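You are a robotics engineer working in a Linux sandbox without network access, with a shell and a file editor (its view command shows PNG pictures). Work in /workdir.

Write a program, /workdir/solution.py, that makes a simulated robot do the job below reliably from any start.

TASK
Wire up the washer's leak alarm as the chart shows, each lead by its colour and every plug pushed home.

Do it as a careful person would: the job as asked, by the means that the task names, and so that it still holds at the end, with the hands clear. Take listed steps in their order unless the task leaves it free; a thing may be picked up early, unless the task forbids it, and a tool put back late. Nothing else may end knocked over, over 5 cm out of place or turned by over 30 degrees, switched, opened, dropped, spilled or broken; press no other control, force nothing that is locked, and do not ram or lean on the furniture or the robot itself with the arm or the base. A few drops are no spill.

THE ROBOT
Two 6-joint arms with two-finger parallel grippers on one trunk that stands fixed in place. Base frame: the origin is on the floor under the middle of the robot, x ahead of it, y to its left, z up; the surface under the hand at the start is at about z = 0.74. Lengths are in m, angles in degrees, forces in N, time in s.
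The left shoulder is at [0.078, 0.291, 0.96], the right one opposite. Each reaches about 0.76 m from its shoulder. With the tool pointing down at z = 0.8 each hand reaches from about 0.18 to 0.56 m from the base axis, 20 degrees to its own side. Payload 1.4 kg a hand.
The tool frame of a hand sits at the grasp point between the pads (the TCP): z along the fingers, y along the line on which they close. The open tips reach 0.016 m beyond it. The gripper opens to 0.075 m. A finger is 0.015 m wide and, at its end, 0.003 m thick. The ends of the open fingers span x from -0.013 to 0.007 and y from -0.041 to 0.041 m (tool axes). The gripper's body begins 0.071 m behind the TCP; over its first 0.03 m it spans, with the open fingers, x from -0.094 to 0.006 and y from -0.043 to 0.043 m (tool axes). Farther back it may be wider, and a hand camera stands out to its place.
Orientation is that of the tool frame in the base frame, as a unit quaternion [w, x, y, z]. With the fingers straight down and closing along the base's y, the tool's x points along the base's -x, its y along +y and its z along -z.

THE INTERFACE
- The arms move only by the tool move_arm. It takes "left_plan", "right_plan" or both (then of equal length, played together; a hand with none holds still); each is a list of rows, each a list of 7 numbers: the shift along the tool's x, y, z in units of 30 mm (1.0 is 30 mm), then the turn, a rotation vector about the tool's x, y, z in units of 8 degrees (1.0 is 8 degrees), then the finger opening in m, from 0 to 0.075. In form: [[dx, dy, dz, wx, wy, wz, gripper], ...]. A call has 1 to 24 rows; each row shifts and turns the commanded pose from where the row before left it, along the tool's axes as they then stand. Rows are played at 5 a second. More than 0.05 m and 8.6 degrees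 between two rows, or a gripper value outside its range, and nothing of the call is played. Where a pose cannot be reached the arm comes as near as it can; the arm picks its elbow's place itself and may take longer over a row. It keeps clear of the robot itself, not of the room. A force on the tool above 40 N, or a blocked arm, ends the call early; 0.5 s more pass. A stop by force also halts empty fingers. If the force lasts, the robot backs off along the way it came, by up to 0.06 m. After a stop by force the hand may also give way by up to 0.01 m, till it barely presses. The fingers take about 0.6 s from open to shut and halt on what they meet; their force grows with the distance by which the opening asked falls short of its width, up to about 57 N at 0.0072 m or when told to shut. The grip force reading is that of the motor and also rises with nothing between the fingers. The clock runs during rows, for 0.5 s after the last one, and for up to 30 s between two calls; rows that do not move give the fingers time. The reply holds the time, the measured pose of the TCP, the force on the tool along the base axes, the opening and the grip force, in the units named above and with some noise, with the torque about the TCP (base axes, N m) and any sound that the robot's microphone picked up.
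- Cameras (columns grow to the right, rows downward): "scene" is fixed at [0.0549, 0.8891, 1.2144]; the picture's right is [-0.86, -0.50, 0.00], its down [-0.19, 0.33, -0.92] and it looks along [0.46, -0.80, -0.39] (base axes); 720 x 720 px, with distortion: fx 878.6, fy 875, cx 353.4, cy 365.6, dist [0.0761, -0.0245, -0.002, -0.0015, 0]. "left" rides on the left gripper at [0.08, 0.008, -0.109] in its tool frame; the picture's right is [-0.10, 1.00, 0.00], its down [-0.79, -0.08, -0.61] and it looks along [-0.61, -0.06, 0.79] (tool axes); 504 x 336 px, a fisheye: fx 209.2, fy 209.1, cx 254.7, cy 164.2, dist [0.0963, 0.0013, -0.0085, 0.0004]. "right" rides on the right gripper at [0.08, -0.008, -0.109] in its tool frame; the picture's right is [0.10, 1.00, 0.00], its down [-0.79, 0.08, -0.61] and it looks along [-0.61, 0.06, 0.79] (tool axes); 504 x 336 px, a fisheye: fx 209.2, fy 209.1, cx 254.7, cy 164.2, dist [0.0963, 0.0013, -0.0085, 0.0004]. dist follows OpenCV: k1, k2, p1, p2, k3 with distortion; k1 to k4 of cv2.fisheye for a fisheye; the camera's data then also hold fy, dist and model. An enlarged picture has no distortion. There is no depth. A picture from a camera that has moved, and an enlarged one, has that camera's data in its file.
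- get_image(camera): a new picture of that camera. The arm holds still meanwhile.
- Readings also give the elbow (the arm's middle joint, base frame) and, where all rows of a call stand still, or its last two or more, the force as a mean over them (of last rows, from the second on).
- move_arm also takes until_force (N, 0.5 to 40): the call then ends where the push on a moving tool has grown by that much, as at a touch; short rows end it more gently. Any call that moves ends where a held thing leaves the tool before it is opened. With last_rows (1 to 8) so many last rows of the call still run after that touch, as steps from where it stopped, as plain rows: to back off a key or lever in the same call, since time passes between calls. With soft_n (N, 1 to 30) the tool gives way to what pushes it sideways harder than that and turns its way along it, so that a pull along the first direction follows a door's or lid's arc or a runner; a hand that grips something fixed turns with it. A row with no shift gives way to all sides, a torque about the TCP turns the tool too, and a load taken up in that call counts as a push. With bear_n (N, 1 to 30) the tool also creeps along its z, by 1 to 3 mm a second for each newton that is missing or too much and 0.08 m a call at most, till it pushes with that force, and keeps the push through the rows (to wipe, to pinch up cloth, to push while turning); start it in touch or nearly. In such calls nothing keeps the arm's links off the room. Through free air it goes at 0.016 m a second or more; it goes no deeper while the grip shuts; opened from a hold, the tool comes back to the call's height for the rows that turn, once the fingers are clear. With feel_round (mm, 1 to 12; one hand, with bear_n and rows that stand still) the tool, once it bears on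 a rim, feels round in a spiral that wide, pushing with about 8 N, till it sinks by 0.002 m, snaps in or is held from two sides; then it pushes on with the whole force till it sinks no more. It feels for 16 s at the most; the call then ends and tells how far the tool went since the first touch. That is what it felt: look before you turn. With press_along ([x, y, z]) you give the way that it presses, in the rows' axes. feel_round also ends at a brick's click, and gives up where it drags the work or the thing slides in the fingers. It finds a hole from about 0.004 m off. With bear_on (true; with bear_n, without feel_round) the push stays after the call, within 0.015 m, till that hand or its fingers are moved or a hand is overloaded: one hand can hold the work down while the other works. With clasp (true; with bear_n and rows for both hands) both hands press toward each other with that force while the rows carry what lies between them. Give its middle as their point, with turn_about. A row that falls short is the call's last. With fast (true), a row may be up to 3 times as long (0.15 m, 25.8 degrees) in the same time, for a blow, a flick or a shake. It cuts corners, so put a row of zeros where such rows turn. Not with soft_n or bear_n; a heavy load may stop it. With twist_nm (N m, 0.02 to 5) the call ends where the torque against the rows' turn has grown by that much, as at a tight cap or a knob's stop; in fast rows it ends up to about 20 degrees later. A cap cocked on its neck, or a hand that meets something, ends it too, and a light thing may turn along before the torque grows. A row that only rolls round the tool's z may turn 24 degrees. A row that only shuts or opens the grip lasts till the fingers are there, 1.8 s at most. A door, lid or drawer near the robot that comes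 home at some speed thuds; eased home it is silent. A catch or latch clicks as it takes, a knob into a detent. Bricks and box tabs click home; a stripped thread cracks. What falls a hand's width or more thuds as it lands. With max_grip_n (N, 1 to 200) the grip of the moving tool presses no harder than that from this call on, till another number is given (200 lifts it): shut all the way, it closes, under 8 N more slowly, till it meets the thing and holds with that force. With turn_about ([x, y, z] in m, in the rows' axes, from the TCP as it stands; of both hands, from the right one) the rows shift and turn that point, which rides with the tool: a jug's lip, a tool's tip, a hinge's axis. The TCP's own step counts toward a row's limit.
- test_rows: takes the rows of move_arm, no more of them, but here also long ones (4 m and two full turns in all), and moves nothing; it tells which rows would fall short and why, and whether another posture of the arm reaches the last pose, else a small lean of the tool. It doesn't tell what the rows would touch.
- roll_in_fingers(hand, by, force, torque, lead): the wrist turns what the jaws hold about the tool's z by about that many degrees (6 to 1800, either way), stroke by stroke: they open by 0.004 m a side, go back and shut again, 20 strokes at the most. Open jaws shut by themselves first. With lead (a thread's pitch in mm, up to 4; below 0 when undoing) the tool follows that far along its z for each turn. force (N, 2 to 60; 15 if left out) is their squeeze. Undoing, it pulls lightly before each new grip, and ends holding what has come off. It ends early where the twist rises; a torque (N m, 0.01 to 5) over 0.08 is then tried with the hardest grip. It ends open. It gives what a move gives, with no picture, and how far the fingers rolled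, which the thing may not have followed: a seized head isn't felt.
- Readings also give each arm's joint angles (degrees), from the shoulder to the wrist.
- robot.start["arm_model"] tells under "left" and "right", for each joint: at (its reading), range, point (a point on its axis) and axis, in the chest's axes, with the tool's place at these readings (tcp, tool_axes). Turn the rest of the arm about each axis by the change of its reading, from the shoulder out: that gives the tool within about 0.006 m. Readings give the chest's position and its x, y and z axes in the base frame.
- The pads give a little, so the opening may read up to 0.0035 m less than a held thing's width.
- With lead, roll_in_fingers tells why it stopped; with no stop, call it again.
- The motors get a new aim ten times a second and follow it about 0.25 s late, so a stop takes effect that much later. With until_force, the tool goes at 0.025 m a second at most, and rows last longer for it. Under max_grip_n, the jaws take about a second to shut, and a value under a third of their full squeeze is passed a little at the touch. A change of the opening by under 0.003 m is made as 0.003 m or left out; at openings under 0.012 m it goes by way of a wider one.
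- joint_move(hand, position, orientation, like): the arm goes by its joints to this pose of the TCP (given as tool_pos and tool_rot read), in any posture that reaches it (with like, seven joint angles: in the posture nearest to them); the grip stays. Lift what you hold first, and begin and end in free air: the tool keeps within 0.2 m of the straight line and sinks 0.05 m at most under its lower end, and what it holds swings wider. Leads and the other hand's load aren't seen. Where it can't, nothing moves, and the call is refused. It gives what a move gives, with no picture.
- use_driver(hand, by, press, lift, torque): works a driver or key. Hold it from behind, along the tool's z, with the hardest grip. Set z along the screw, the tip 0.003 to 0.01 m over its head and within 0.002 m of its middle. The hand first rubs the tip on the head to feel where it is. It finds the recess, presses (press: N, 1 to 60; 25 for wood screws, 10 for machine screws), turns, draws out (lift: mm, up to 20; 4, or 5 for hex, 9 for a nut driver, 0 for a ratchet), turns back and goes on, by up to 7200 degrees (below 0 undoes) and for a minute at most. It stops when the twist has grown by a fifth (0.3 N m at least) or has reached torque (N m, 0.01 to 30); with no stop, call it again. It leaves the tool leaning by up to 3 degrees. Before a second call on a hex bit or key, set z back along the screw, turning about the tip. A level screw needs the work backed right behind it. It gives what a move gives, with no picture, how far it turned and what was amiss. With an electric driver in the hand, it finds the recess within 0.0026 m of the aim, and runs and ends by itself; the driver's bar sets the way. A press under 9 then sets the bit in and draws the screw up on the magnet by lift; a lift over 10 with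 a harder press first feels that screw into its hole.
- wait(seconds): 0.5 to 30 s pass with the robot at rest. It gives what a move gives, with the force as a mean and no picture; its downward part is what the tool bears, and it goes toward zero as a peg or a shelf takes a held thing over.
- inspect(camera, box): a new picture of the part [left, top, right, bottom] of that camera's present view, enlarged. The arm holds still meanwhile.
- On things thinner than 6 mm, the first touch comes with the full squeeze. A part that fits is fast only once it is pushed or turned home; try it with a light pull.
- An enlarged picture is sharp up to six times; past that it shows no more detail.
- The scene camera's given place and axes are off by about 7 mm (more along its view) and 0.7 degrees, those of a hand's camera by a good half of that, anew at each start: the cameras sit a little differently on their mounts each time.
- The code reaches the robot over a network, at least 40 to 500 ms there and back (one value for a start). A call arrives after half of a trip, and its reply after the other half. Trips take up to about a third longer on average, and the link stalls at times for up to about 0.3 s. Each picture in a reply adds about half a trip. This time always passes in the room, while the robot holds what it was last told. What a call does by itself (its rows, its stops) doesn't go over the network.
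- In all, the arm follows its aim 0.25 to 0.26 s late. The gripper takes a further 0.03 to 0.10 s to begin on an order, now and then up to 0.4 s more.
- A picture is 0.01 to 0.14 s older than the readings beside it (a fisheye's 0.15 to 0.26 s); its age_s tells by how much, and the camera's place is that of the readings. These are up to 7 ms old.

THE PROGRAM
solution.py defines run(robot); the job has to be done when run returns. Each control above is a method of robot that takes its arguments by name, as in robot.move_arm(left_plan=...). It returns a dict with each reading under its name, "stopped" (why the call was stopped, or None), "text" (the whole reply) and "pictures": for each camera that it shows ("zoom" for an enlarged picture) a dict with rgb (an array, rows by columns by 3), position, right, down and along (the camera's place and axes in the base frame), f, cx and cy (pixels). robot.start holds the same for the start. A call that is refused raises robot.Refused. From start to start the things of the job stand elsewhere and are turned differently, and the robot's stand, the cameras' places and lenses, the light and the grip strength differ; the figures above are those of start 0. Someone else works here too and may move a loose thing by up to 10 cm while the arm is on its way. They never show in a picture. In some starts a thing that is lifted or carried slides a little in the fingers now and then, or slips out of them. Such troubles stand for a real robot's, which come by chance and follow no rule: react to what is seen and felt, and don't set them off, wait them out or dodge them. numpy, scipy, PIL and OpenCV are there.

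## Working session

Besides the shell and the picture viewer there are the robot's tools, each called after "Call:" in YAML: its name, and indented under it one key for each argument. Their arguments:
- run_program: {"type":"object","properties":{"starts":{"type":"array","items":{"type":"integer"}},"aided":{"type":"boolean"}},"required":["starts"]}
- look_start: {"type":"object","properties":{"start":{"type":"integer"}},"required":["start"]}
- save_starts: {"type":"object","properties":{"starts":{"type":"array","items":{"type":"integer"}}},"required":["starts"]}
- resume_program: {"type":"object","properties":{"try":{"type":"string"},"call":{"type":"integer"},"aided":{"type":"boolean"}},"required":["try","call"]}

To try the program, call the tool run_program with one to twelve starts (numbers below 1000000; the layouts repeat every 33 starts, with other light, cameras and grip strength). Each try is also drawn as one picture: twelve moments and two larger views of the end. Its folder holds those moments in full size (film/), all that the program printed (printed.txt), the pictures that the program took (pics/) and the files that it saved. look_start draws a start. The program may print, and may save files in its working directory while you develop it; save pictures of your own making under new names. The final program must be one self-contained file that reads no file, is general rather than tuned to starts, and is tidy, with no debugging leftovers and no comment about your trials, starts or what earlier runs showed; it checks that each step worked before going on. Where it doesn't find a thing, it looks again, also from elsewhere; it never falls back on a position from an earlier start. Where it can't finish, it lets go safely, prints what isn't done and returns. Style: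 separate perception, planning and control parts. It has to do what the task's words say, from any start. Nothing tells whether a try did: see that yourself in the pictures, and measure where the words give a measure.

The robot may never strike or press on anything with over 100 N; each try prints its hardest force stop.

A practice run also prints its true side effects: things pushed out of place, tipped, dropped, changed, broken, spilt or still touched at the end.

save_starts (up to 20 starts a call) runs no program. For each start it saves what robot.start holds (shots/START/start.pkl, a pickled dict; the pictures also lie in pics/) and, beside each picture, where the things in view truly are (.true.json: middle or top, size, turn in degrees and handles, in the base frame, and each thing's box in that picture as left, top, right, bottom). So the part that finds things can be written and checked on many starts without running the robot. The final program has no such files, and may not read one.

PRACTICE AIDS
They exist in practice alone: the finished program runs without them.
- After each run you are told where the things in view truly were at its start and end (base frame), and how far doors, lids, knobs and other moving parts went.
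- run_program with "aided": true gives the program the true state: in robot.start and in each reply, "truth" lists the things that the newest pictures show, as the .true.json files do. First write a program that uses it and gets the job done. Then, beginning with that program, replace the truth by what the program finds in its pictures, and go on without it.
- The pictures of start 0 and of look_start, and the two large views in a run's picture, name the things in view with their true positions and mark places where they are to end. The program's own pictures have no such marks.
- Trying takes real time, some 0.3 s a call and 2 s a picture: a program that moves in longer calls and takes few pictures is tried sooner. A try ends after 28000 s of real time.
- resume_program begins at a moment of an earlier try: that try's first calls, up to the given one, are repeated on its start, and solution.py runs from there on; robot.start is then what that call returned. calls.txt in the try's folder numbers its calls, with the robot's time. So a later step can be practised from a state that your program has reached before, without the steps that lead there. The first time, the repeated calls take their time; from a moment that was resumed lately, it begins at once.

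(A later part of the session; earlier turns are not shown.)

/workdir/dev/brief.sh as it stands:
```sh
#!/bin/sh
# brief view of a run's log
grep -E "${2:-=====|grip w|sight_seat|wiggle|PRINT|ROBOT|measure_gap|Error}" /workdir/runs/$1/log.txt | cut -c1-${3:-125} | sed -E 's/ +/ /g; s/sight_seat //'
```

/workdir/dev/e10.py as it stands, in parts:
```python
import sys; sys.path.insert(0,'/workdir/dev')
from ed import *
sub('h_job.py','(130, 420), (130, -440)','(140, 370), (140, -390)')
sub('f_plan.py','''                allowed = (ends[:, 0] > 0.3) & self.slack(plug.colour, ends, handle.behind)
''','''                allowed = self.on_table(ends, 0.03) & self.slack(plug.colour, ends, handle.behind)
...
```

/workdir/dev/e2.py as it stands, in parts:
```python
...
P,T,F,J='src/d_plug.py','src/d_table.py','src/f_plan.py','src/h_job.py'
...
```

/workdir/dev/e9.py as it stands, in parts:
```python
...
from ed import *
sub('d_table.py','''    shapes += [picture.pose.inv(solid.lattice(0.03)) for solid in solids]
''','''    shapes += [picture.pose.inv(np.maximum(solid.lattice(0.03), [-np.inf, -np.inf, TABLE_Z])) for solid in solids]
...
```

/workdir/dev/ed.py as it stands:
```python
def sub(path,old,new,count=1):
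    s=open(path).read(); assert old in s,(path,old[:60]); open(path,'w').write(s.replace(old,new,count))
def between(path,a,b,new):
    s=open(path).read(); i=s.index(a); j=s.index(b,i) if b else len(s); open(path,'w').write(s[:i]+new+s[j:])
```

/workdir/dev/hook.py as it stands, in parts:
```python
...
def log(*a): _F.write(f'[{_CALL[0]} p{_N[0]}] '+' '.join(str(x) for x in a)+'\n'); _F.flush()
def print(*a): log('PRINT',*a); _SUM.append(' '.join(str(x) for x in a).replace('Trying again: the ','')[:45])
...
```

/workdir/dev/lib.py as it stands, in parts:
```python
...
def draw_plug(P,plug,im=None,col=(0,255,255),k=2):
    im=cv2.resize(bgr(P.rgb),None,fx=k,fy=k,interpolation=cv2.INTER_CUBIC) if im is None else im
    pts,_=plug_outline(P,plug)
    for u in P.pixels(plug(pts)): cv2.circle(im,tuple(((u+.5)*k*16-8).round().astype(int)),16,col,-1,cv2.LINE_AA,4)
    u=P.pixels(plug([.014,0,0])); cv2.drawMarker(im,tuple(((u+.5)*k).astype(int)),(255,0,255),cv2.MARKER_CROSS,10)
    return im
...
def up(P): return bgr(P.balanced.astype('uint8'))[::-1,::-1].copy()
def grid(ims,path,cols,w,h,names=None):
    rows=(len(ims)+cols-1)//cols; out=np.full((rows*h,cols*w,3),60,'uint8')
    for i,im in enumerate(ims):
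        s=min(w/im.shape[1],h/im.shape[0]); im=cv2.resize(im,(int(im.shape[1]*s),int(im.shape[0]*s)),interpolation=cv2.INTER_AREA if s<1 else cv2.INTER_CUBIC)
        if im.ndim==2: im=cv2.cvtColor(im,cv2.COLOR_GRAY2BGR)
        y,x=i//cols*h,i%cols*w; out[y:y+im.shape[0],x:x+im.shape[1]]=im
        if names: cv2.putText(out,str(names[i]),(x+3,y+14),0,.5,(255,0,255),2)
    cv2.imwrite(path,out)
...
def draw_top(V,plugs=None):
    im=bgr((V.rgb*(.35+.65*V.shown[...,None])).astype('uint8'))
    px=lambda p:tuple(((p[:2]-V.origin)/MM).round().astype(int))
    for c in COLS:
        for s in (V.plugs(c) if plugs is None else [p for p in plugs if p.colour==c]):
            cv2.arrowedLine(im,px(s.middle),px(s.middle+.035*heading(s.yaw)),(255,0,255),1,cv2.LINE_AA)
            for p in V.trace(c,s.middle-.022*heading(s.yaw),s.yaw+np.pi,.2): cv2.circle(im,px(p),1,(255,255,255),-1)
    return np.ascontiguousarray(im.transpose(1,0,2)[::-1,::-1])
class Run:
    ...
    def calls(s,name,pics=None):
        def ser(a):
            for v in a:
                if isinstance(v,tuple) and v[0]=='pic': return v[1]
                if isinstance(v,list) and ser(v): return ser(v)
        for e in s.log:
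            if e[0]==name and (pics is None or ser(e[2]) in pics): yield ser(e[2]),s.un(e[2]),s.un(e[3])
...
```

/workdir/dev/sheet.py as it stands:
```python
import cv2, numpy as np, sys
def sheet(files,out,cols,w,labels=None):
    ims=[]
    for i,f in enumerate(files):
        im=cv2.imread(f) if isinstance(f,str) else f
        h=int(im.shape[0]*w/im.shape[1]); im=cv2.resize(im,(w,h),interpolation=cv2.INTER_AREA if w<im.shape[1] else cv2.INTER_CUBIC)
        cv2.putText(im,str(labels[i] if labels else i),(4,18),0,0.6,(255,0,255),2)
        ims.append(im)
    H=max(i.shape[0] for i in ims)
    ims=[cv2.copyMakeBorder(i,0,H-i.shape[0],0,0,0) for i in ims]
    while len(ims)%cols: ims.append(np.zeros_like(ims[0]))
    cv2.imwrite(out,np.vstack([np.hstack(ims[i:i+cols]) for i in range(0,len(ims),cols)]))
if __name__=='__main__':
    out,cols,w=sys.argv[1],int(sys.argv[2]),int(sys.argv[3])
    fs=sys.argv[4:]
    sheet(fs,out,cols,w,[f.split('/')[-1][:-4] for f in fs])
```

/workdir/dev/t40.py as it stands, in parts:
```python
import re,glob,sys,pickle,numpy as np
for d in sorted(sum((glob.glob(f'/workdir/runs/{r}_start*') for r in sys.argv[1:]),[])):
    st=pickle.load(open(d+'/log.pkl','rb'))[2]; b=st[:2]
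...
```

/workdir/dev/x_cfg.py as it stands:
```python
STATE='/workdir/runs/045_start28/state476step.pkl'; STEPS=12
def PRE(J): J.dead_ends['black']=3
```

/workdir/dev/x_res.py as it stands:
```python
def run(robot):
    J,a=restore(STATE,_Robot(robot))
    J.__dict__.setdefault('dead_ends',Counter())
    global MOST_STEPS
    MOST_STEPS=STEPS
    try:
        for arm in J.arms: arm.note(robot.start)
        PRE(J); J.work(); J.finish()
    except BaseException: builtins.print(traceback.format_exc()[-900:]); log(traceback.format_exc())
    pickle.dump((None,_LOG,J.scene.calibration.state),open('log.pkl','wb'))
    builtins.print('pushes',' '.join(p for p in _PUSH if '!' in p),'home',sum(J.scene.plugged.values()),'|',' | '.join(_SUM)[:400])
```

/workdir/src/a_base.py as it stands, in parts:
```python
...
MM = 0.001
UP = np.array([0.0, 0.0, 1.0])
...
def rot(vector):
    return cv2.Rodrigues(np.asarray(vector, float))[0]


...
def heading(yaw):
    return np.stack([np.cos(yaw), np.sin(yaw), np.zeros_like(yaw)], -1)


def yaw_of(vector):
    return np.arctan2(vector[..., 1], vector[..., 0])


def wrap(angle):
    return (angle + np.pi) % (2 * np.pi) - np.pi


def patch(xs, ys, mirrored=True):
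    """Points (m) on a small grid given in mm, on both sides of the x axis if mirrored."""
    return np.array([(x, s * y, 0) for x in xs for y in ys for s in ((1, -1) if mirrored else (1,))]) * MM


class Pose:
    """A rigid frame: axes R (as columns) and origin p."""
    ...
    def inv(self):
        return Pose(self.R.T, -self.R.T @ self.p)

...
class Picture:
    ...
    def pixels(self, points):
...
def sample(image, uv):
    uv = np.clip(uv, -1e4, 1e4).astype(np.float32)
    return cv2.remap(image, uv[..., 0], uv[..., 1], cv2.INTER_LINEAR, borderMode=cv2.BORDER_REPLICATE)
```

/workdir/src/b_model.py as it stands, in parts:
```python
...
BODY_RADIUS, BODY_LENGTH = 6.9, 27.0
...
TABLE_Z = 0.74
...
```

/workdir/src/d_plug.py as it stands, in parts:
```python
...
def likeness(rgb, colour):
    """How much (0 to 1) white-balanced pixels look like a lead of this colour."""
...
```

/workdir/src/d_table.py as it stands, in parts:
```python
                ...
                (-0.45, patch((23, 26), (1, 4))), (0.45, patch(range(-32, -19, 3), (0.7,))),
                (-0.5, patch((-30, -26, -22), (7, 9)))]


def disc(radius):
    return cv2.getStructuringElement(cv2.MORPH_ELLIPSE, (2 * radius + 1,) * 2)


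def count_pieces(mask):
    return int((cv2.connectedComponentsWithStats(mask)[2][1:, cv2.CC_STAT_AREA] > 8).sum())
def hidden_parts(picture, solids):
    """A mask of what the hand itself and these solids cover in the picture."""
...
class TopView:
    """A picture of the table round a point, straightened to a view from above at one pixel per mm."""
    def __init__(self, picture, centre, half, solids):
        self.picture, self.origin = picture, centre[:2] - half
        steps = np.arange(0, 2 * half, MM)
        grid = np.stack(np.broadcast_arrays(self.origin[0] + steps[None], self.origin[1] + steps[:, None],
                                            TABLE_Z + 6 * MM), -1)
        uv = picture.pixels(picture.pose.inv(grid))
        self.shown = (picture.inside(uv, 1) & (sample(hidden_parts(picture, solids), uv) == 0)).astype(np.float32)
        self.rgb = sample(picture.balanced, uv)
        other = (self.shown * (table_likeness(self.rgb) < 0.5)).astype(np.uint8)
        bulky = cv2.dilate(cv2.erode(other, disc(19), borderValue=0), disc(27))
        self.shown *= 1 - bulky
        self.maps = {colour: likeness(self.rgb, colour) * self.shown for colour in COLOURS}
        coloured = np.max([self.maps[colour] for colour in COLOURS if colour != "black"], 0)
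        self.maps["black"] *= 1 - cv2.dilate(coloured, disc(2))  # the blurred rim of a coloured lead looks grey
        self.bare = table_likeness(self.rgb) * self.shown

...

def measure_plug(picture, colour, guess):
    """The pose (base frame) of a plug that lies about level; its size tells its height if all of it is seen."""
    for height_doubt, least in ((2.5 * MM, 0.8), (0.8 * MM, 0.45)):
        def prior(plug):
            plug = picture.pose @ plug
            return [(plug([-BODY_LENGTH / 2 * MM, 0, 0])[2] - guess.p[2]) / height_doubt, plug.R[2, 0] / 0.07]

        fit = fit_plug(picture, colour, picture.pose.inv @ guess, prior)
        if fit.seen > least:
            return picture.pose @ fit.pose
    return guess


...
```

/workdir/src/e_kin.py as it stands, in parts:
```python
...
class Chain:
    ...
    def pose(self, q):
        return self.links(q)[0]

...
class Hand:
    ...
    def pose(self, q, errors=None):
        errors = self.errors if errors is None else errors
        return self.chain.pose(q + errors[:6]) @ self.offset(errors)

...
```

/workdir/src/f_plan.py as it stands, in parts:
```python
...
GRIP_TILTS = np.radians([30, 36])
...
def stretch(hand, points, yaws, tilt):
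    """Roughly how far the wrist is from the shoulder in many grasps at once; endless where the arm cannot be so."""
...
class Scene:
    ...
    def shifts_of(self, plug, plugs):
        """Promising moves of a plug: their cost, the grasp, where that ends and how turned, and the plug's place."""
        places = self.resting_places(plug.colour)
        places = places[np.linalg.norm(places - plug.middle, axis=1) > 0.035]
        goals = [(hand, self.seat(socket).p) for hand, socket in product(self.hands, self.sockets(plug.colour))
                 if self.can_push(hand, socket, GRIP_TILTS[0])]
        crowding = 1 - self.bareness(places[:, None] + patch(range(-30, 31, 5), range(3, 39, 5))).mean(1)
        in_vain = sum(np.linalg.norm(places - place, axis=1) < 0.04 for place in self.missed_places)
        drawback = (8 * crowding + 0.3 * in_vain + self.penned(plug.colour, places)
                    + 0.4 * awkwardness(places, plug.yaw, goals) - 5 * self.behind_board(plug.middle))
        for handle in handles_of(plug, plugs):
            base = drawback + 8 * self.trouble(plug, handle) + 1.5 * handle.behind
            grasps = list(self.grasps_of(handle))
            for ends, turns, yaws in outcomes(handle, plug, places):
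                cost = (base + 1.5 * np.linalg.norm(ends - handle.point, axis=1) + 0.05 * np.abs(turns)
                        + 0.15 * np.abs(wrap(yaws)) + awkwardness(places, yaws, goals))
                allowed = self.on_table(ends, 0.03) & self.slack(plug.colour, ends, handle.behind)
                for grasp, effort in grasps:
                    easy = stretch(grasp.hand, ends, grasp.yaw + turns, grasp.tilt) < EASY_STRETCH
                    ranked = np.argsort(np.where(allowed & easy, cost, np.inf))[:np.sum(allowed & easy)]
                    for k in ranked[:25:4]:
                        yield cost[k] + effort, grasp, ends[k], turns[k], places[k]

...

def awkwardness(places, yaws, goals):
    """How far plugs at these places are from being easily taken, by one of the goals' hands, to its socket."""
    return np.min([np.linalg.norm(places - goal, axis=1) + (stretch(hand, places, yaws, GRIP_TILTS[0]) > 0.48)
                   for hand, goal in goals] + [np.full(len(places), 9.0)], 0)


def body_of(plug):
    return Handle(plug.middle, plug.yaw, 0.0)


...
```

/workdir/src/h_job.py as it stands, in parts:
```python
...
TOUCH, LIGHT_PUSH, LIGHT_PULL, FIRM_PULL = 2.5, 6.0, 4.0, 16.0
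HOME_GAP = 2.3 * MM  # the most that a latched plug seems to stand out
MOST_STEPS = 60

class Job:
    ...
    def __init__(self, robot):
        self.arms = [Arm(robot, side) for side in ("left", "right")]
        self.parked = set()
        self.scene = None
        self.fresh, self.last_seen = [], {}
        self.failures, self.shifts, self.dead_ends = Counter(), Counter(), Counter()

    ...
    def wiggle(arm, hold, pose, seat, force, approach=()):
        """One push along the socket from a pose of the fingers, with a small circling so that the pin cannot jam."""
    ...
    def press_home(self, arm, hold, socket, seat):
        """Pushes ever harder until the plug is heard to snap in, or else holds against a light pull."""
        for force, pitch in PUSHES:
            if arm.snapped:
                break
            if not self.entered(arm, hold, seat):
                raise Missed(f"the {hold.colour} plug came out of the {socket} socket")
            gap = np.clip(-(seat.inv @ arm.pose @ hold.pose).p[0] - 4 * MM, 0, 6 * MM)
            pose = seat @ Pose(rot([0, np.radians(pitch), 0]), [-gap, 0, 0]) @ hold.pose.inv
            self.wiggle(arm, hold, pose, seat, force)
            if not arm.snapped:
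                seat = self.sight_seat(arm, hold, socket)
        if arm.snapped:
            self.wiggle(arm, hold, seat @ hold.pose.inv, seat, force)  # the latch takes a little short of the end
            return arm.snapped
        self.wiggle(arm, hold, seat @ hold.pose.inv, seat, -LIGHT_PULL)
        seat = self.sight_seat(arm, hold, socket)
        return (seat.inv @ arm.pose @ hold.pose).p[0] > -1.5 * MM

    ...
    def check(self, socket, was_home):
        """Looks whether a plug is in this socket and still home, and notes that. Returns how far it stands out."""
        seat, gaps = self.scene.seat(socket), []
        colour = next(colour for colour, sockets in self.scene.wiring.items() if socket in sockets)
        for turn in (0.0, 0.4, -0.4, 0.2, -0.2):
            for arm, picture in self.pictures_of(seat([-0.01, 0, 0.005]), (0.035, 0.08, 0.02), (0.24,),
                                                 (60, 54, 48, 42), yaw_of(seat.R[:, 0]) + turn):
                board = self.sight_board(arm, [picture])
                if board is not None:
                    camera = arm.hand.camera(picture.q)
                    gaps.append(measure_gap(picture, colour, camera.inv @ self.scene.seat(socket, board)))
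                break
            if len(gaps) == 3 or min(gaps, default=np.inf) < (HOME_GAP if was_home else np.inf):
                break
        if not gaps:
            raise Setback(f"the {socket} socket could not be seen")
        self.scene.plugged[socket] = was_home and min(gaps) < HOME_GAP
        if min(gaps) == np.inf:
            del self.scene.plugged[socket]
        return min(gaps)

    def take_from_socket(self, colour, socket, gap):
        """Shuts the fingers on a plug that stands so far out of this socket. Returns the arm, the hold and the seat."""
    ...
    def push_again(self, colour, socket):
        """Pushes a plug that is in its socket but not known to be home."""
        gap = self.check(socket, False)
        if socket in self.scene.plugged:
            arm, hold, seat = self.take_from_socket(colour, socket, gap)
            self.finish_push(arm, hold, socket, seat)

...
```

```bash
cd /workdir; dev/brief.sh 047_start28 "=====|wiggle|measure_gap|PRINT|ROBOT|survey|grip w|far_end" 150 | cut -c1-140 | head -80
```

```text
[0 p0] draw_out ===== black controller power
[6 p2] grip w 12.5 z 47.3 F [-1.2, 0.6, 2.9]
[8 p3] wiggle F -16.0 ['pop'] encgap 11.9 w 12.5
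[28 p10] wiggle F 6.0 ['pop'] encgap 6.3 w 12.6
[31 p12] wiggle F 13 ['pop'] encgap 3.1 w 12.6
[34 p14] wiggle F 16 ['pop'] encgap 2.7 w 12.6
[37 p16] wiggle F 16 ['pop', 'snap'] encgap 2.7 w 12.6
[38 p16] wiggle F 16 ['pop', 'snap'] encgap 3.0 w 12.6
[43 p17] measure_gap 1.8
[45 p18] measure_gap -0.4
[47 p19] measure_gap 0.2
[49 p20] measure_gap 1.8
[51 p21] measure_gap -0.6
[54 p22] measure_gap 0.2
[56 p23] measure_gap 1.4
[58 p24] measure_gap -0.2
[60 p25] measure_gap 0.1
[62 p26] measure_gap 1.4
[65 p27] survey [ 0.59 -0.41] 
[67 p28] survey [ 0.64 -0.36] 
[69 p29] survey [ 0.38 -0.4 ] bla 0.378,-0.240 -104 s1.33 c0.10
[69 p29] shift ===== black right [ 0.378 -0.24 ] yaw 76 tilt 15 behind 0.000 TO [ 0.336 -0.226] yaw 76 plug [ 0.34 -0.23]
[78 p31] grip w 13.1 z 19.7 F [-0.7, -0.4, 8.6]
[88 p32] survey [ 0.33 -0.33] bla 0.339,-0.222 -132 s1.24 c0.00
[88 p32] shift ===== black right [ 0.339 -0.222] yaw 48 tilt 15 behind 0.000 TO [ 0.378 -0.264] yaw 78 plug [ 0.38 -0.26]
[95 p34] grip w 12.7 z 19.5 F [-2.1, 0.7, 11.2]
[104 p35] survey [ 0.33 -0.34] bla 0.373,-0.271 -112 s1.15 c0.00
[104 p35] shift ===== black right [ 0.373 -0.271] yaw 68 tilt 15 behind 0.000 TO [ 0.42 -0.302] yaw 68 plug [ 0.42 -0.3 ]
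[112 p37] grip w 13.0 z 19.5 F [-0.9, 0.0, 10.8]
[122 p38] survey [ 0.37 -0.39] bla 0.413,-0.309 -112 s1.10 c0.00
[124 p39] survey [ 0.38 -0.4 ] bla 0.413,-0.309 -112 s1.16 c0.00
[124 p39] shift ===== black right [ 0.413 -0.309] yaw 68 tilt 15 behind 0.000 TO [ 0.36 -0.305] yaw 68 plug [ 0.36 -0.31]
[133 p41] grip w 12.9 z 19.7 F [-0.1, 0.9, 7.7]
[143 p42] survey [ 0.36 -0.41] bla 0.357,-0.304 -132 s1.19 c0.00
[143 p42] shift ===== black right [ 0.357 -0.304] yaw 48 tilt 15 behind 0.000 TO [ 0.318 -0.267] yaw 78 plug [ 0.32 -0.27]
[151 p44] grip w 12.7 z 19.5 F [-2.2, 1.2, 12.8]
[161 p45] survey [ 0.31 -0.39] bla 0.331,-0.256 -144 s1.27 c0.00
[161 p45] shift ===== black right [ 0.331 -0.256] yaw 36 tilt 15 behind 0.000 TO [ 0.314 -0.187] yaw 66 plug [ 0.31 -0.19]
[168 p47] grip w 12.9 z 20.0 F [-2.5, 0.7, 13.2]
[177 p48] survey [ 0.29 -0.32] bla 0.309,-0.199 -144 s1.26 c0.00
[177 p48] shift ===== black right [ 0.309 -0.199] yaw 36 tilt 15 behind 0.000 TO [ 0.378 -0.264] yaw 66 plug [ 0.38 -0.26]
[184 p50] grip w 12.9 z 19.9 F [-2.2, -0.7, 18.5]
[193 p51] survey [ 0.31 -0.33] bla 0.379,-0.266 -112 s1.12 c0.04
[195 p52] survey [ 0.34 -0.12] bla 0.382,-0.262 -116 s0.99 c0.08
[197 p53] survey [ 0.38 -0.4 ] bla 0.377,-0.264 -112 s1.23 c0.08
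[197 p53] shift ===== black right [ 0.379 -0.266] yaw 68 tilt 15 behind 0.000 TO [ 0.313 -0.147] yaw 98 plug [ 0.31 -0.15]
[204 p55] grip w 12.9 z 19.6 F [-2.9, 0.2, 8.9]
[214 p56] survey [ 0.32 -0.31] bla 0.310,-0.181 -108 s1.23 c0.04
[214 p56] shift ===== black left [ 0.31 -0.181] yaw -108 tilt 37 behind 0.000 TO [ 0.393 -0.163] yaw -18 plug [ 0.39 -0.16]
[222 p58] grip w 12.7 z 24.2 F [-1.3, 0.8, 4.5]
[232 p59] survey [ 0.32 -0.27] bla 0.397,-0.170 -48 s1.11 c0.00
[234 p60] survey [ 0.34 -0.12] bla 0.400,-0.170 -52 s1.25 c0.00
[234 p60] connect ===== black -> battery right [ 0.4 -0.17] yaw -52 tilt 30 behind 0.000
[241 p62] grip w 12.7 z 18.6 F [-1.2, -0.6, 9.0]
[260 p69] wiggle F 6.0 [] encgap 4.7 w 12.5
[263 p71] wiggle F 13 [] encgap 5.4 w 12.5
[266 p73] wiggle F 16 ['snap'] encgap 0.8 w 12.5
[267 p73] wiggle F 16 ['snap'] encgap 1.0 w 12.5
[272 p74] measure_gap -0.5
[273 p74] PRINT All leads are plugged in as the chart shows.
```

```bash
cd /workdir; cat > dev/e11.py <<'E'
import sys; sys.path.insert(0,'/workdir/dev')
from ed import *
between('f_plan.py','def awkwardness(','def body_of(','''def awkwardness(places, yaws, hands, goals):
    """How far plugs at these places are from being easily taken, by one of the goals' hands, to its socket."""
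    beyond = {hand: stretch(hand, places, yaws, GRIP_TILTS[0]) > 0.48 for hand in hands}
    ways = [np.linalg.norm(places - goal, axis=1) + 0.8 * beyond[hand] for hand, goal in goals]
    return np.min(ways + [np.full(len(places), 9.0)], 0) + 0.8 * np.all(list(beyond.values()), 0)


''')
sub('f_plan.py','0.4 * awkwardness(places, plug.yaw, goals)','0.3 * awkwardness(places, plug.yaw, self.hands, goals)')
sub('f_plan.py','awkwardness(places, yaws, goals))','awkwardness(places, yaws, self.hands, goals))')
sub('h_job.py','''HOME_GAP = 2.3 * MM  # the most that a latched plug seems to stand out
''','''SNUG_GAP, HOME_GAP = 1.2 * MM, 2.3 * MM  # the most that a plug seems to stand out at the very end, and when latched
''')
sub('h_job.py','''            self.wiggle(arm, hold, seat @ hold.pose.inv, seat, force)  # the latch takes a little short of the end
''','''            self.wiggle(arm, hold, seat @ hold.pose.inv, seat, max(force, 20))  # the latch takes short of the end
''')
sub('h_job.py','''        seat, gaps = self.scene.seat(socket), []
''','''        seat, gaps = self.scene.seat(socket), []
        most = HOME_GAP if socket in self.pushed_again else SNUG_GAP
''')
sub('h_job.py','< (HOME_GAP if was_home else np.inf)','< (most if was_home else np.inf)')
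sub('h_job.py','was_home and min(gaps) < HOME_GAP','was_home and min(gaps) < most')
sub('h_job.py','''            arm, hold, seat = self.take_from_socket(colour, socket, gap)
''','''            self.pushed_again.add(socket)
            arm, hold, seat = self.take_from_socket(colour, socket, gap)
''')
sub('h_job.py','        self.parked = set()\n','        self.parked, self.pushed_again = set(), set()\n')
E
(cd src && python ../dev/e11.py); sed -i "s/    J.__dict__.setdefault('dead_ends',Counter())/&; J.__dict__.setdefault('pushed_again',set())/" dev/x_res.py; dev/build.sh dev/hook.py dev/x_res.py dev/x_cfg.py; grep -n "def check" -A26 src/h_job.py
```

```text
2360 solution.py
442:    def check(self, socket, was_home):
443-        """Looks whether a plug is in this socket and still home, and notes that. Returns how far it stands out."""
444-        seat, gaps = self.scene.seat(socket), []
445-        most = HOME_GAP if socket in self.pushed_again else SNUG_GAP
446-        colour = next(colour for colour, sockets in self.scene.wiring.items() if socket in sockets)
447-        for turn in (0.0, 0.4, -0.4, 0.2, -0.2):
448-            for arm, picture in self.pictures_of(seat([-0.01, 0, 0.005]), (0.035, 0.08, 0.02), (0.24,),
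449-                                                 (60, 54, 48, 42), yaw_of(seat.R[:, 0]) + turn):
450-                board = self.sight_board(arm, [picture])
451-                if board is not None:
452-                    camera = arm.hand.camera(picture.q)
453-                    gaps.append(measure_gap(picture, colour, camera.inv @ self.scene.seat(socket, board)))
454-                break
455-            if len(gaps) == 3 or min(gaps, default=np.inf) < (most if was_home else np.inf):
456-                break
457-        if not gaps:
458-            raise Setback(f"the {socket} socket could not be seen")
459-        self.scene.plugged[socket] = was_home and min(gaps) < most
460-        if min(gaps) == np.inf:
461-            del self.scene.plugged[socket]
462-        return min(gaps)
463-
464-    def take_from_socket(self, colour, socket, gap):
465-        """Shuts the fingers on a plug that stands so far out of this socket. Returns the arm, the hold and the seat."""
466-        seat = self.scene.seat(socket)
467-        arm = min(self.arms, key=lambda each: abs(each.chain.shoulder[1] - seat.p[1]))
468-
```

Call:
resume_program:
  try: "045_start28"
  call: 476
  aided: true

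```text
start 28: the program ran to its end; ended at 1069 s after 293 calls; force stops 0; side effects: none; picture: runs/048_start28/film.png
truly, at the start (base frame, m): blue lead middle [0.314, 0.137, 0.743]; blue plug middle [0.421, 0.193, 0.747], turned -85.0 degrees; blue plug middle [0.43, 0.101, 0.747], turned -85.0 degrees; red lead middle [0.487, 0.466, 0.743]; red plug middle [0.603, 0.431, 0.747], turned -129.0 degrees; red plug middle [0.545, 0.36, 0.747], turned -129.0 degrees; yellow lead middle [0.304, -0.217, 0.743]; yellow plug middle [0.418, -0.177, 0.747], turned -93.0 degrees; yellow plug middle [0.413, -0.269, 0.747], turned -93.0 degrees; green lead middle [0.313, -0.063, 0.743]; green plug middle [0.384, 0.034, 0.747], turned -58.0 degrees; green plug middle [0.432, -0.044, 0.747], turned -58.0 degrees; black lead middle [0.565, -0.355, 0.747]; black plug middle [0.674, -0.29, 0.747], turned -96.0 degrees; black plug middle [0.665, -0.382, 0.747], turned -96.0 degrees
truly, at the end (base frame, m): blue lead middle [0.366, 0.159, 0.758]; blue plug middle [0.474, 0.232, 0.777], turned -89.0 degrees; blue plug middle [0.474, 0.086, 0.778], turned -90.0 degrees; red lead middle [0.364, 0.097, 0.759]; red plug middle [0.474, 0.15, 0.778], turned -90.0 degrees; red plug middle [0.474, 0.046, 0.778], turned -90.0 degrees; yellow lead middle [0.367, -0.064, 0.757]; yellow plug middle [0.474, 0.006, 0.778], turned -90.0 degrees; yellow plug middle [0.474, -0.137, 0.778], turned -90.0 degrees; green lead middle [0.396, -0.172, 0.76]; green plug middle [0.474, -0.034, 0.778], turned -90.0 degrees; green plug middle [0.474, -0.293, 0.778], turned -90.0 degrees; black lead middle [0.399, -0.185, 0.764]; black plug middle [0.371, -0.316, 0.747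], turned 145.0 degrees; black plug middle [0.472, -0.074, 0.778], turned -90.0 degrees
pushes 13!, 20!, home 9 | DRAW controller power | again controller hot | again cold valve | shift black | shift black | shift black | black lead is not where it was seen | Trying again: no loose black plug was found t | Trying again: no loose black plug was found t | shift black | black lead is not where it was seen | shift black | black lead is not where it was seen | shift black | Not done: the black plug at battery
```

```bash
cd /workdir; dev/brief.sh 048_start28 "shift ===|connect|PRINT|ROBOT|survey|far_end" 150 | cut -c1-130 | head -50; cat > dev/t43.py <<'E'
import sys; RUN=sys.argv[1]; want=[int(a) for a in sys.argv[2:]]
exec(open('/workdir/dev/lib.py').read())
R=Run(RUN); ims=[];names=[]
for n,a,_ in R.calls('__init__'):
    if n in want: ims.append(draw_top(TopView(*a[1:]))); names.append(n)
grid(ims[:8],'view/a.png',4,400,400,names)
E
```

```text
[151 p73] ROBOT move_arm stopped in row 10 (left hand): the arm was blocked; the commanded pose is now the measured []
[164 p79] survey [ 0.59 -0.41] 
[166 p80] survey [ 0.64 -0.36] 
[168 p81] survey [ 0.38 -0.41] bla 0.378,-0.236 -104 s1.26 c0.11
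[168 p81] shift ===== black right [ 0.388 -0.187] yaw -51 tilt 15 behind 0.050 TO [ 0.382 -0.271] yaw 9 plug [ 0.42 -0.3 ]
[184 p84] survey [ 0.37 -0.37] bla 0.382,-0.279 -112 s1.18 c0.00
[184 p84] shift ===== black right [ 0.382 -0.279] yaw 68 tilt 15 behind 0.000 TO [ 0.315 -0.188] yaw 68 plug [ 0.31 -0.19]
[203 p87] survey [ 0.32 -0.33] bla 0.307,-0.201 -128 s1.21 c0.00
[203 p87] shift ===== black left [ 0.307 -0.201] yaw -128 tilt 37 behind 0.000 TO [ 0.414 -0.164] yaw -38 plug [ 0.41 -0.16]
[206 p88] PRINT Trying again: the black lead is not where it was seen
[211 p89] survey [ 0.28 -0.2 ] bla 0.311,-0.196 -128 s1.12 c0.04
[213 p90] survey [ 0.34 -0.12] bla 0.312,-0.198 -124 s1.13 c0.04
[216 p91] survey [0.34 0.01] bla 0.305,-0.187 -128 s1.08 c0.04
[219 p92] survey [ 0.38 -0.41] bla 0.202,-0.345 -8 s1.25 c0.06; bla 0.309,-0.196 -124 s1.04 c0.04
[221 p93] survey [ 0.36 -0.07] bla 0.312,-0.199 -124 s1.03 c0.04
[221 p93] far_end NONE
[221 p93] PRINT Trying again: no loose black plug was found that can be taken
[221 p93] survey [ 0.17 -0.44] 
[223 p94] survey [ 0.38 -0.41] bla 0.203,-0.342 -4 s1.25 c0.06; bla 0.309,-0.195 -128 s1.03 c0.04
[225 p95] survey [ 0.36 -0.07] bla 0.311,-0.198 -128 s1.02 c0.04
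[225 p95] far_end NONE
[225 p95] PRINT Trying again: no loose black plug was found that can be taken
[225 p95] survey [ 0.17 -0.34] 
[227 p96] survey [ 0.38 -0.41] bla 0.309,-0.200 -124 s1.15 c0.04
[229 p97] survey [ 0.34 -0.12] bla 0.310,-0.198 -124 s1.10 c0.04
[232 p98] survey [0.34 0.01] bla 0.307,-0.192 -128 s1.05 c0.04
[232 p98] shift ===== black left [ 0.31 -0.198] yaw -124 tilt 37 behind 0.000 TO [ 0.395 -0.185] yaw -34 plug [ 0.39 -0.18]
[243 p101] PRINT Trying again: the black lead is not where it was seen
[248 p102] survey [ 0.28 -0.3 ] bla 0.308,-0.196 -128 s1.15 c0.08
[250 p103] survey [ 0.34 -0.12] bla 0.310,-0.199 -128 s1.11 c0.08
[253 p104] survey [0.34 0.01] bla 0.307,-0.191 -132 s1.05 c0.08
[256 p105] survey [ 0.38 -0.41] bla 0.310,-0.198 -124 s1.16 c0.08
[256 p105] shift ===== black left [ 0.31 -0.199] yaw -128 tilt 37 behind 0.000 TO [ 0.368 -0.046] yaw -8 plug [ 0.37 -0.05]
[263 p107] PRINT Trying again: the black lead is not where it was seen
[268 p108] survey [ 0.28 -0.2 ] bla 0.309,-0.200 -128 s1.09 c0.12
[270 p109] survey [ 0.34 -0.12] bla 0.309,-0.199 -128 s1.06 c0.12
[273 p110] survey [0.34 0.01] 
[276 p111] survey [ 0.38 -0.41] bla 0.307,-0.202 -124 s1.21 c0.14
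[276 p111] shift ===== black right [ 0.334 -0.168] yaw 10 tilt 15 behind 0.040 TO [ 0.405 -0.266] yaw 70 plug [ 0.42 -0.3 ]
[293 p113] PRINT Not done: the black plug at battery
```

```bash
cd /workdir; awk -F'[][ ]' '$2>=140 && $2<=153' runs/048_start28/log.txt | grep -E "wiggle|ROBOT|sight_seat" | cut -c1-150; python dev/t43.py 048_start28 87 88 92 94 100 101 106 107
```

```text
[141 p67]   sight_seat front [ 1.6 -0.  -0.3] tip [-0.1 -0.8] yp [-0.1  2. ]
[142 p67]   wiggle F 20 [] encgap -2.0 w 12.5
[144 p69]   sight_seat front [ 1.9 -0.2 -0.1] tip [-0.2  0. ] yp [-0.2 -0.3]
[145 p69]   wiggle F 20 [] encgap -2.3 w 12.5
[147 p71]   sight_seat front [ 1.8 -0.  -0. ] tip [-0.1  0.3] yp [-0.2 -1.5]
[148 p71]   wiggle F 20 [] encgap -1.7 w 12.5
[150 p73]   sight_seat front [ 1.7  0.  -0.3] tip [-0.  -0.9] yp [-0.1  2.3]
[151 p73]   ROBOT move_arm stopped in row 10 (left hand): the arm was blocked; the commanded pose is now the measured []
[151 p73]   wiggle F 24 [] encgap -1.6 w 12.5
[153 p75]   sight_seat front [ 1.4 -0.5 -0. ] tip [-0.5 -0.8] yp [-0.1  3.3]
```

View /workdir/view/a.png

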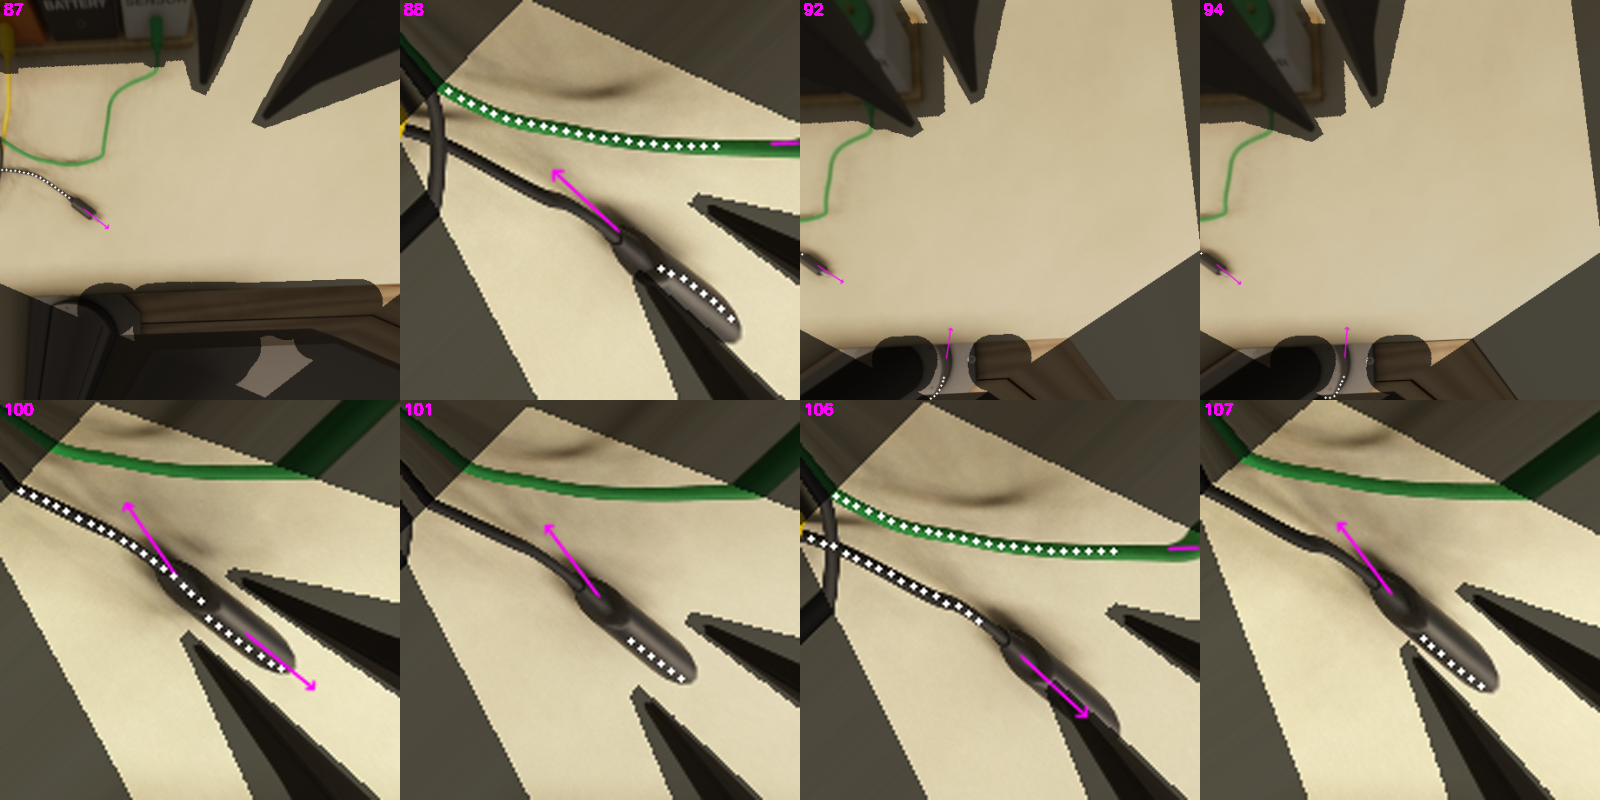

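```bash
cd /workdir; sed -n '1,/^def plug_outline/p' src/d_plug.py | head -75; grep -n "def fit_plug" -A42 src/d_plug.py
```

```text
# ======================================================================================
# Perception: colours, plugs and fingers
# ======================================================================================

TABLE_COLOUR = np.array([205.0, 190.0, 155.0])
HUES = {"blue": (220, 30, 0.30), "green": (128, 38, 0.28), "red": (2, 13, 0.50), "yellow": (47, 9, 0.58),
        "orange": (24, 9, 0.68)}  # middle and spread of the hue, least saturation


def ramp(value, middle, width):
    return np.clip(0.5 + (value - middle) / width, 0, 1)


def likeness(rgb, colour):
    """How much (0 to 1) white-balanced pixels look like a lead of this colour."""
    hue, saturation, value = np.moveaxis(cv2.cvtColor(rgb.astype(np.float32) / 255, cv2.COLOR_RGB2HSV), -1, 0)
    if colour == "black":
        sheen = ramp(-value, -0.66, 0.14) * ramp(-saturation, -0.16, 0.05)
        return np.maximum(ramp(-value, -0.36, 0.14) * ramp(-saturation * value, -0.15, 0.06), sheen)
    middle, spread, least = HUES[colour]
    off = np.abs((hue - middle + 180) % 360 - 180)
    return ramp(-off, -spread, 6) * ramp(saturation, least, 0.16) * ramp(value, 0.28 if colour == "yellow" else 0.1, 0.1)


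def table_likeness(rgb):
    """How much (0 to 1) white-balanced pixels look like the bare table."""
    total = rgb.sum(-1) + 1.0
    tint = np.abs(rgb / total[..., None] - TABLE_COLOUR / TABLE_COLOUR.sum()).max(-1)
    return (ramp(-tint, -0.035, 0.02) * ramp(total, 300, 60)).astype(np.float32)


def balanced(rgb, gain):
    """The picture under the camera's gains, made as bright as usual where it shows enough of the table."""
    rgb = rgb * gain
    few = rgb[::6, ::6]
    table = few[table_likeness(few) > 0.9]
    if len(table) > 0.3 * few[..., 0].size:
        rgb *= TABLE_COLOUR / np.median(table, 0)
    return np.minimum(rgb, 255).astype(np.float32)


def white_balance(picture):
    """Gains for red, green and blue that give the table its usual colour in a picture from above it."""
    below = picture.pose.p[:2] + np.random.default_rng(0).uniform([0.03, -0.2], [0.2, 0.2], (3000, 2))
    uv = picture.pixels(picture.pose.inv(np.c_[below, np.full(len(below), TABLE_Z)]))
    colours = sample(picture.rgb, uv[picture.inside(uv)][None])[0].astype(float)
    brightness = colours.sum(1)
    return TABLE_COLOUR / np.median(colours[brightness > 0.7 * np.percentile(brightness, 80)], 0)


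def find_edges(picture, colour, uv, normals, reach):
    """Along each outward normal, how far off (pixels) the colour's region ends, and whether it does."""
    step, side = 0.5, 8
    along = np.arange(-reach - side * step, reach + side * step + 0.01, step)
    tangents = normals[:, ::-1] * [1, -1]
    line = uv[:, None] + along[None, :, None] * normals[:, None]
    rgb = np.mean([sample(picture.balanced, line + k * tangents[:, None]) for k in (-1, 0, 1)], 0)
    total = np.cumsum(np.pad(likeness(rgb, colour), ((0, 0), (1, 0))), 1)
    at = np.arange(side, len(along) - side)
    drop = ((total[:, at] - total[:, at - side]) - (total[:, at + side + 1] - total[:, at + 1])) / side
    rough = at[np.argmax(drop - 0.15 * np.abs(along[at]) / reach, 1)]
    slope = np.linalg.norm(np.gradient(cv2.GaussianBlur(rgb, (7, 1), 1.2), axis=1), axis=2)
    near = rough[:, None] + np.arange(-4, 5)
    strength = np.take_along_axis(slope, near, 1)
    strength = np.maximum(strength - 0.6 * strength.max(1, keepdims=True), 0) + 1e-9
    offsets = (strength * along[near]).sum(1) / strength.sum(1)
    return offsets, (drop.max(1) > 0.45) & picture.inside(uv, 5)


def rim(picture, plug, profile):
    """The outline of a turned part: points in the plug's frame, their outward normals, and its polygon."""
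    angles = np.linspace(0, 2 * np.pi, 60, endpoint=False)
    points = np.array([(s, r * np.cos(a), r * np.sin(a)) for s, r in profile for a in angles]) * MM
    uv = picture.pixels(plug(points)).astype(np.float32)
    order = cv2.convexHull(uv, returnPoints=False)[:, 0]
110:def fit_plug(picture, colour, guess, prior, visible=None, reaches=(4.0, 2.0, 1.0, 0.6)):
111-    """Fits the plug's outline to the picture; prior gives further residuals for a pose.
112-
113-    Tells also which share of the front end, of the rear end and of the whole outline was matched.
114-    """
115-    plug = guess
116-    for reach in reaches:
117-        points, normals = plug_outline(picture, plug)
118-        if visible is not None:
119-            keep = visible(plug(points))
120-            points, normals = points[keep], normals[keep]
121-        if len(points) < 12:
122-            return PlugFit(plug, 0.0, 0.0, 0.0)
123-        per_mm = picture.focal[0] * MM / plug.p[2]
124-        uv = picture.pixels(plug(points))
125-        offsets, found = find_edges(picture, colour, uv, normals, max(reach * per_mm, 2.0))
126-        target = uv + offsets[:, None] * normals
127-        noise = max(0.2 * per_mm, 0.7) * max(reach, 1.0)
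128-
129-        def moved(change, start=plug):
130-            return Pose(start.R @ rot([0, *change[:2]]), start.p + change[2:])
131-
132-        def misses(change):
133-            return ((picture.pixels(moved(change)(points)) - target) * normals).sum(1) / noise
134-
135-        def cost(change):
136-            miss = misses(change)[found]
137-            return np.r_[0.5 * miss / np.sqrt(1 + (miss / 2) ** 2), prior(moved(change)), change / 0.3]
138-
139-        change = least_squares(cost, np.zeros(5), x_scale=[0.02] * 2 + [0.001] * 3, method="lm").x
140-        good = found & (np.abs(misses(change)) < 2.2)
141-        plug = moved(change)
142-    return PlugFit(plug, *(float(good[end].sum() / max(end.sum(), 1)) for end in body_ends(points)), float(good.mean()))
143-
144-
145-def fit_fingers(picture, tool, opening):
146-    """The tool's true pose in the camera, from the outline of the open fingers; None if it is not plain."""
147-    corners = np.array(FINGER_EDGE)
148-    edge = np.vstack([np.linspace(a, b, n)[1:-1] for a, b, n in zip(corners, corners[1:], (22, 12))])
149-    outward = np.gradient(edge, axis=0)[:, ::-1] * [-1, 1]
150-    edge, outward = np.r_[edge, [(1.6, 16.0)] * 3], np.r_[unit(outward), [(0.0, 1.0)] * 3]
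151-    points = np.array([(FINGER_BACK, s * (opening / MM / 2 + y), z) for s in (1, -1) for y, z in edge]) * MM
152-    outward = np.array([(0.0, s * y, z) for s in (1, -1) for y, z in outward]) * MM
```

```bash
cd /workdir; cat > dev/t44.py <<'E'
exec(open('/workdir/dev/lib.py').read())
R=Run('048_start28'); ims=[]
for n,a,_ in R.calls('__init__'):
    if n in (88,101,107):
        V=TopView(*a[1:]); c=a[2]
        line=c+np.arange(-30,45,6)[:,None]*MM*heading(np.radians(-128))
        rgb=sample(V.rgb,((line[:,:2]-V.origin)/MM)[None])
        hsv=cv2.cvtColor(rgb/255,cv2.COLOR_RGB2HSV)[0]
        print(n,' '.join(f'{s:.2f}/{v:.2f}' for _,s,v in hsv))
        ims+=[up(a[1]),(V.maps['black']*255).astype('uint8').T[::-1,::-1].copy()]
grid(ims,'view/a.png',6,260,260)
E
python dev/t44.py
```

```text
88 0.28/0.70 0.29/0.68 0.28/0.71 0.26/0.75 0.26/0.74 0.30/0.66 0.39/0.39 0.37/0.31 0.35/0.30 0.39/0.25 0.34/0.36 0.32/0.43 0.31/0.47
101 0.19/0.18 0.17/0.21 0.19/0.23 0.18/0.24 0.18/0.24 0.20/0.26 0.18/0.19 0.29/0.17 0.18/0.47 0.18/0.46 0.18/0.44 0.19/0.44 0.17/0.44
107 0.21/0.18 0.16/0.20 0.19/0.23 0.19/0.21 0.20/0.24 0.21/0.23 0.27/0.13 0.31/0.17 0.19/0.39 0.19/0.37 0.17/0.35 0.17/0.33 0.17/0.32
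```

View /workdir/view/a.png

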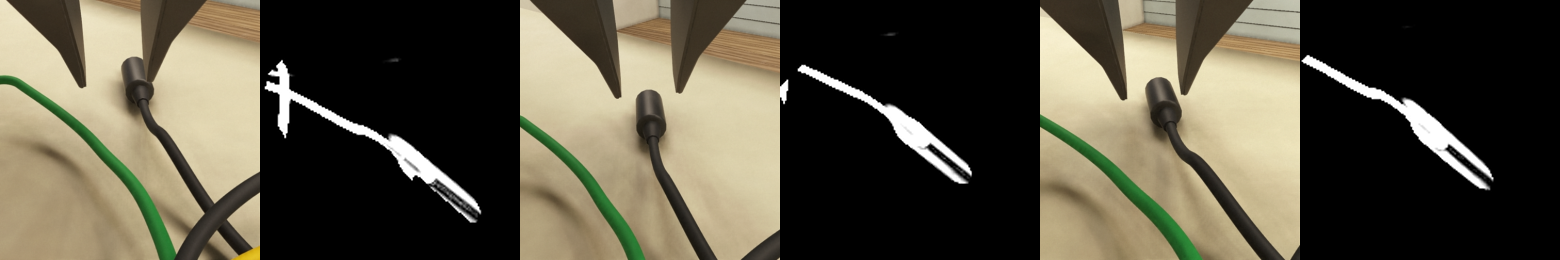

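```bash
cd /workdir; cat > dev/e12.py <<'E'
import sys; sys.path.insert(0,'/workdir/dev')
from ed import *
sub('d_table.py','''                (-0.5, patch((-30, -26, -22), (7, 9)))]
''','''                (-0.5, patch((-30, -26, -22), (7, 9)))]
# The same in space, for a close and slanting view from either end.
PLUG_SHAPE = [(1.0, np.vstack([patch(range(-11, 12, 4), (4.5,)), patch((-11, 0, 11), (2,)) + 5.5 * MM * UP,
                               patch((-11, 11), (2,)) - 5 * MM * UP])),
              (-0.7, patch(range(-12, 13, 4), (10,))),
              (-0.4, np.vstack([patch((-19, 19), (5.5,)) + height * MM * UP for height in (-6.5, 6.5)])),
              (-0.2, patch((-15, 15), (2,)) + 9.5 * MM * UP)]
''')
sub('d_table.py','''        bulky = cv2.dilate(cv2.erode(other, disc(19), borderValue=0), disc(27))
        self.shown *= 1 - bulky
''','''        bulky = cv2.dilate(cv2.erode(other, disc(19), borderValue=0), disc(27))
        self.shown *= 1 - cv2.morphologyEx(bulky, cv2.MORPH_CLOSE, disc(30))
''')
sub('d_table.py','''def measure_plug(''','''def plug_near(picture, colour, point, yaw, solids):
    """The pose of the plug that lies about at this point and heading in a close picture; None if there is none."""
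    shown = 1 - hidden_parts(picture, solids).astype(np.float32)
    own = likeness(picture.balanced, colour) * shown
    shifts = patch(np.arange(-30, 31, 2), np.arange(-30, 31, 1.5), False) @ rot(UP * yaw).T
    middles, turns = np.r_[point[:2], TABLE_Z + BODY_RADIUS * MM] + shifts, np.radians(np.arange(-40, 41, 5))
    scores = -6 * np.linalg.norm(shifts, axis=1) - 0.15 * np.abs(turns)[:, None]
    for (k, turn), (weight, points) in product(enumerate(turns), PLUG_SHAPE):
        uv = picture.pixels(picture.pose.inv(middles[:, None] + points @ rot(UP * (yaw + turn)).T))
        inside = picture.inside(uv)
        seen = np.maximum((sample(shown, uv) * inside).sum(1), 0.7 * len(points))
        scores[k] += weight * (sample(own, uv) * inside).sum(1) / seen
    turn, place = np.unravel_index(scores.argmax(), scores.shape)
    if scores.max() < 0.35:
        return None
    guess = Pose(rot(UP * (yaw + turns[turn])), middles[place]) @ Pose(p=[BODY_LENGTH / 2 * MM, 0, 0])
    return measure_plug(picture, colour, guess)


def measure_plug(''')
E
cp -r src dev/src_048; (cd src && python ../dev/e12.py); cat > dev/t45.py <<'E'
import sys; RUNS=sys.argv[1:]
exec(open('/workdir/dev/lib.py').read())
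src=open('/workdir/src/d_table.py').read(); i=src.index('def plug_near'); j=src.index('def measure_plug')
exec(src[i:j].replace('    if scores.max() < 0.35:\n        return None\n','').replace('return measure_plug(picture, colour, guess)','return measure_plug(picture, colour, guess),guess,scores.max()'))
import re
rows=[]; bad=[]
for d in sorted(sum((glob.glob(f'/workdir/runs/{r}') for r in RUNS),[])):
    R=Run(d.split('/')[-1])
    acts=[(int(m[1]),m[2],float(m[3]),float(m[4])) for l in open(d+'/log.txt') if (m:=re.match(r'\[(\d+) p\d+\] (?:connect|shift) ===== (\w+).*?yaw (\S+) tilt \S+ behind (\S+)',l))]
    old={n:r for n,a,r in R.calls('measure_plug')}
    for n,a,_ in R.calls('__init__'):
        if a[3]>.1: continue
        c,col,yaw,behind=[x for x in acts if x[0]<a[1].call][-1]
        if behind: continue
        yaw=np.radians(yaw)
        if n in old and abs(wrap(yaw_of(old[n].R[:,0])-yaw))>2: yaw+=np.pi
        t=time.time(); P,g,s=plug_near(a[1],col,a[2],yaw,a[4]); t=time.time()-t
        mid=lambda P:P([-.0135,0,0])
        if n in old:
            dd=old[n].R.T@(mid(P)-mid(old[n]))/MM; dy=np.degrees(wrap(yaw_of(P.R[:,0])-yaw_of(old[n].R[:,0])))
            rows.append((*dd[:2],dy,s,t,P is g))
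            if abs(dd[0])>3 or abs(dd[1])>1.5 or abs(dy)>5 or s<.5: print(d[-11:],n,col,dd.round(1),round(dy),round(s,2),P is g); bad.append((a[1],P,old[n],n))
        else: print(d[-11:],n,col,'OLD NONE',round(s,2),P is g); bad.append((a[1],P,None,n))
rows=np.array(rows); print(len(rows),np.percentile(np.abs(rows),[5,50,95],axis=0).round(2))
ims=[]
for pic,P,O,n in bad[:18]:
    im=draw_plug(pic,P,k=1)
    if O is not None: im=draw_plug(pic,O,im,(255,0,255),k=1)
    ims.append(im[::-1,::-1].copy())
if ims: grid(ims,'view/a.png',6,266,266,[b[3] for b in bad])
E
time python dev/t45.py '048*' '047*' '045*'
```

```text
045_start26 207 black OLD NONE 0.75 False
048_start28 88 black OLD NONE 0.5 True
048_start28 99 black [-11.9  -0.5   0.8] -13 0.48 True
048_start28 101 black OLD NONE 0.62 False
048_start28 106 black [8.6 3.1 0. ] 9 0.55 True
048_start28 107 black OLD NONE 0.63 False
197 [[0.   0.   0.   0.62 0.1  0.  ]
 [0.   0.   0.   0.76 0.12 0.  ]
 [0.05 0.   0.02 0.79 0.14 0.  ]]
real	0m34.608s
user	0m34.206s
sys	0m0.501s
```

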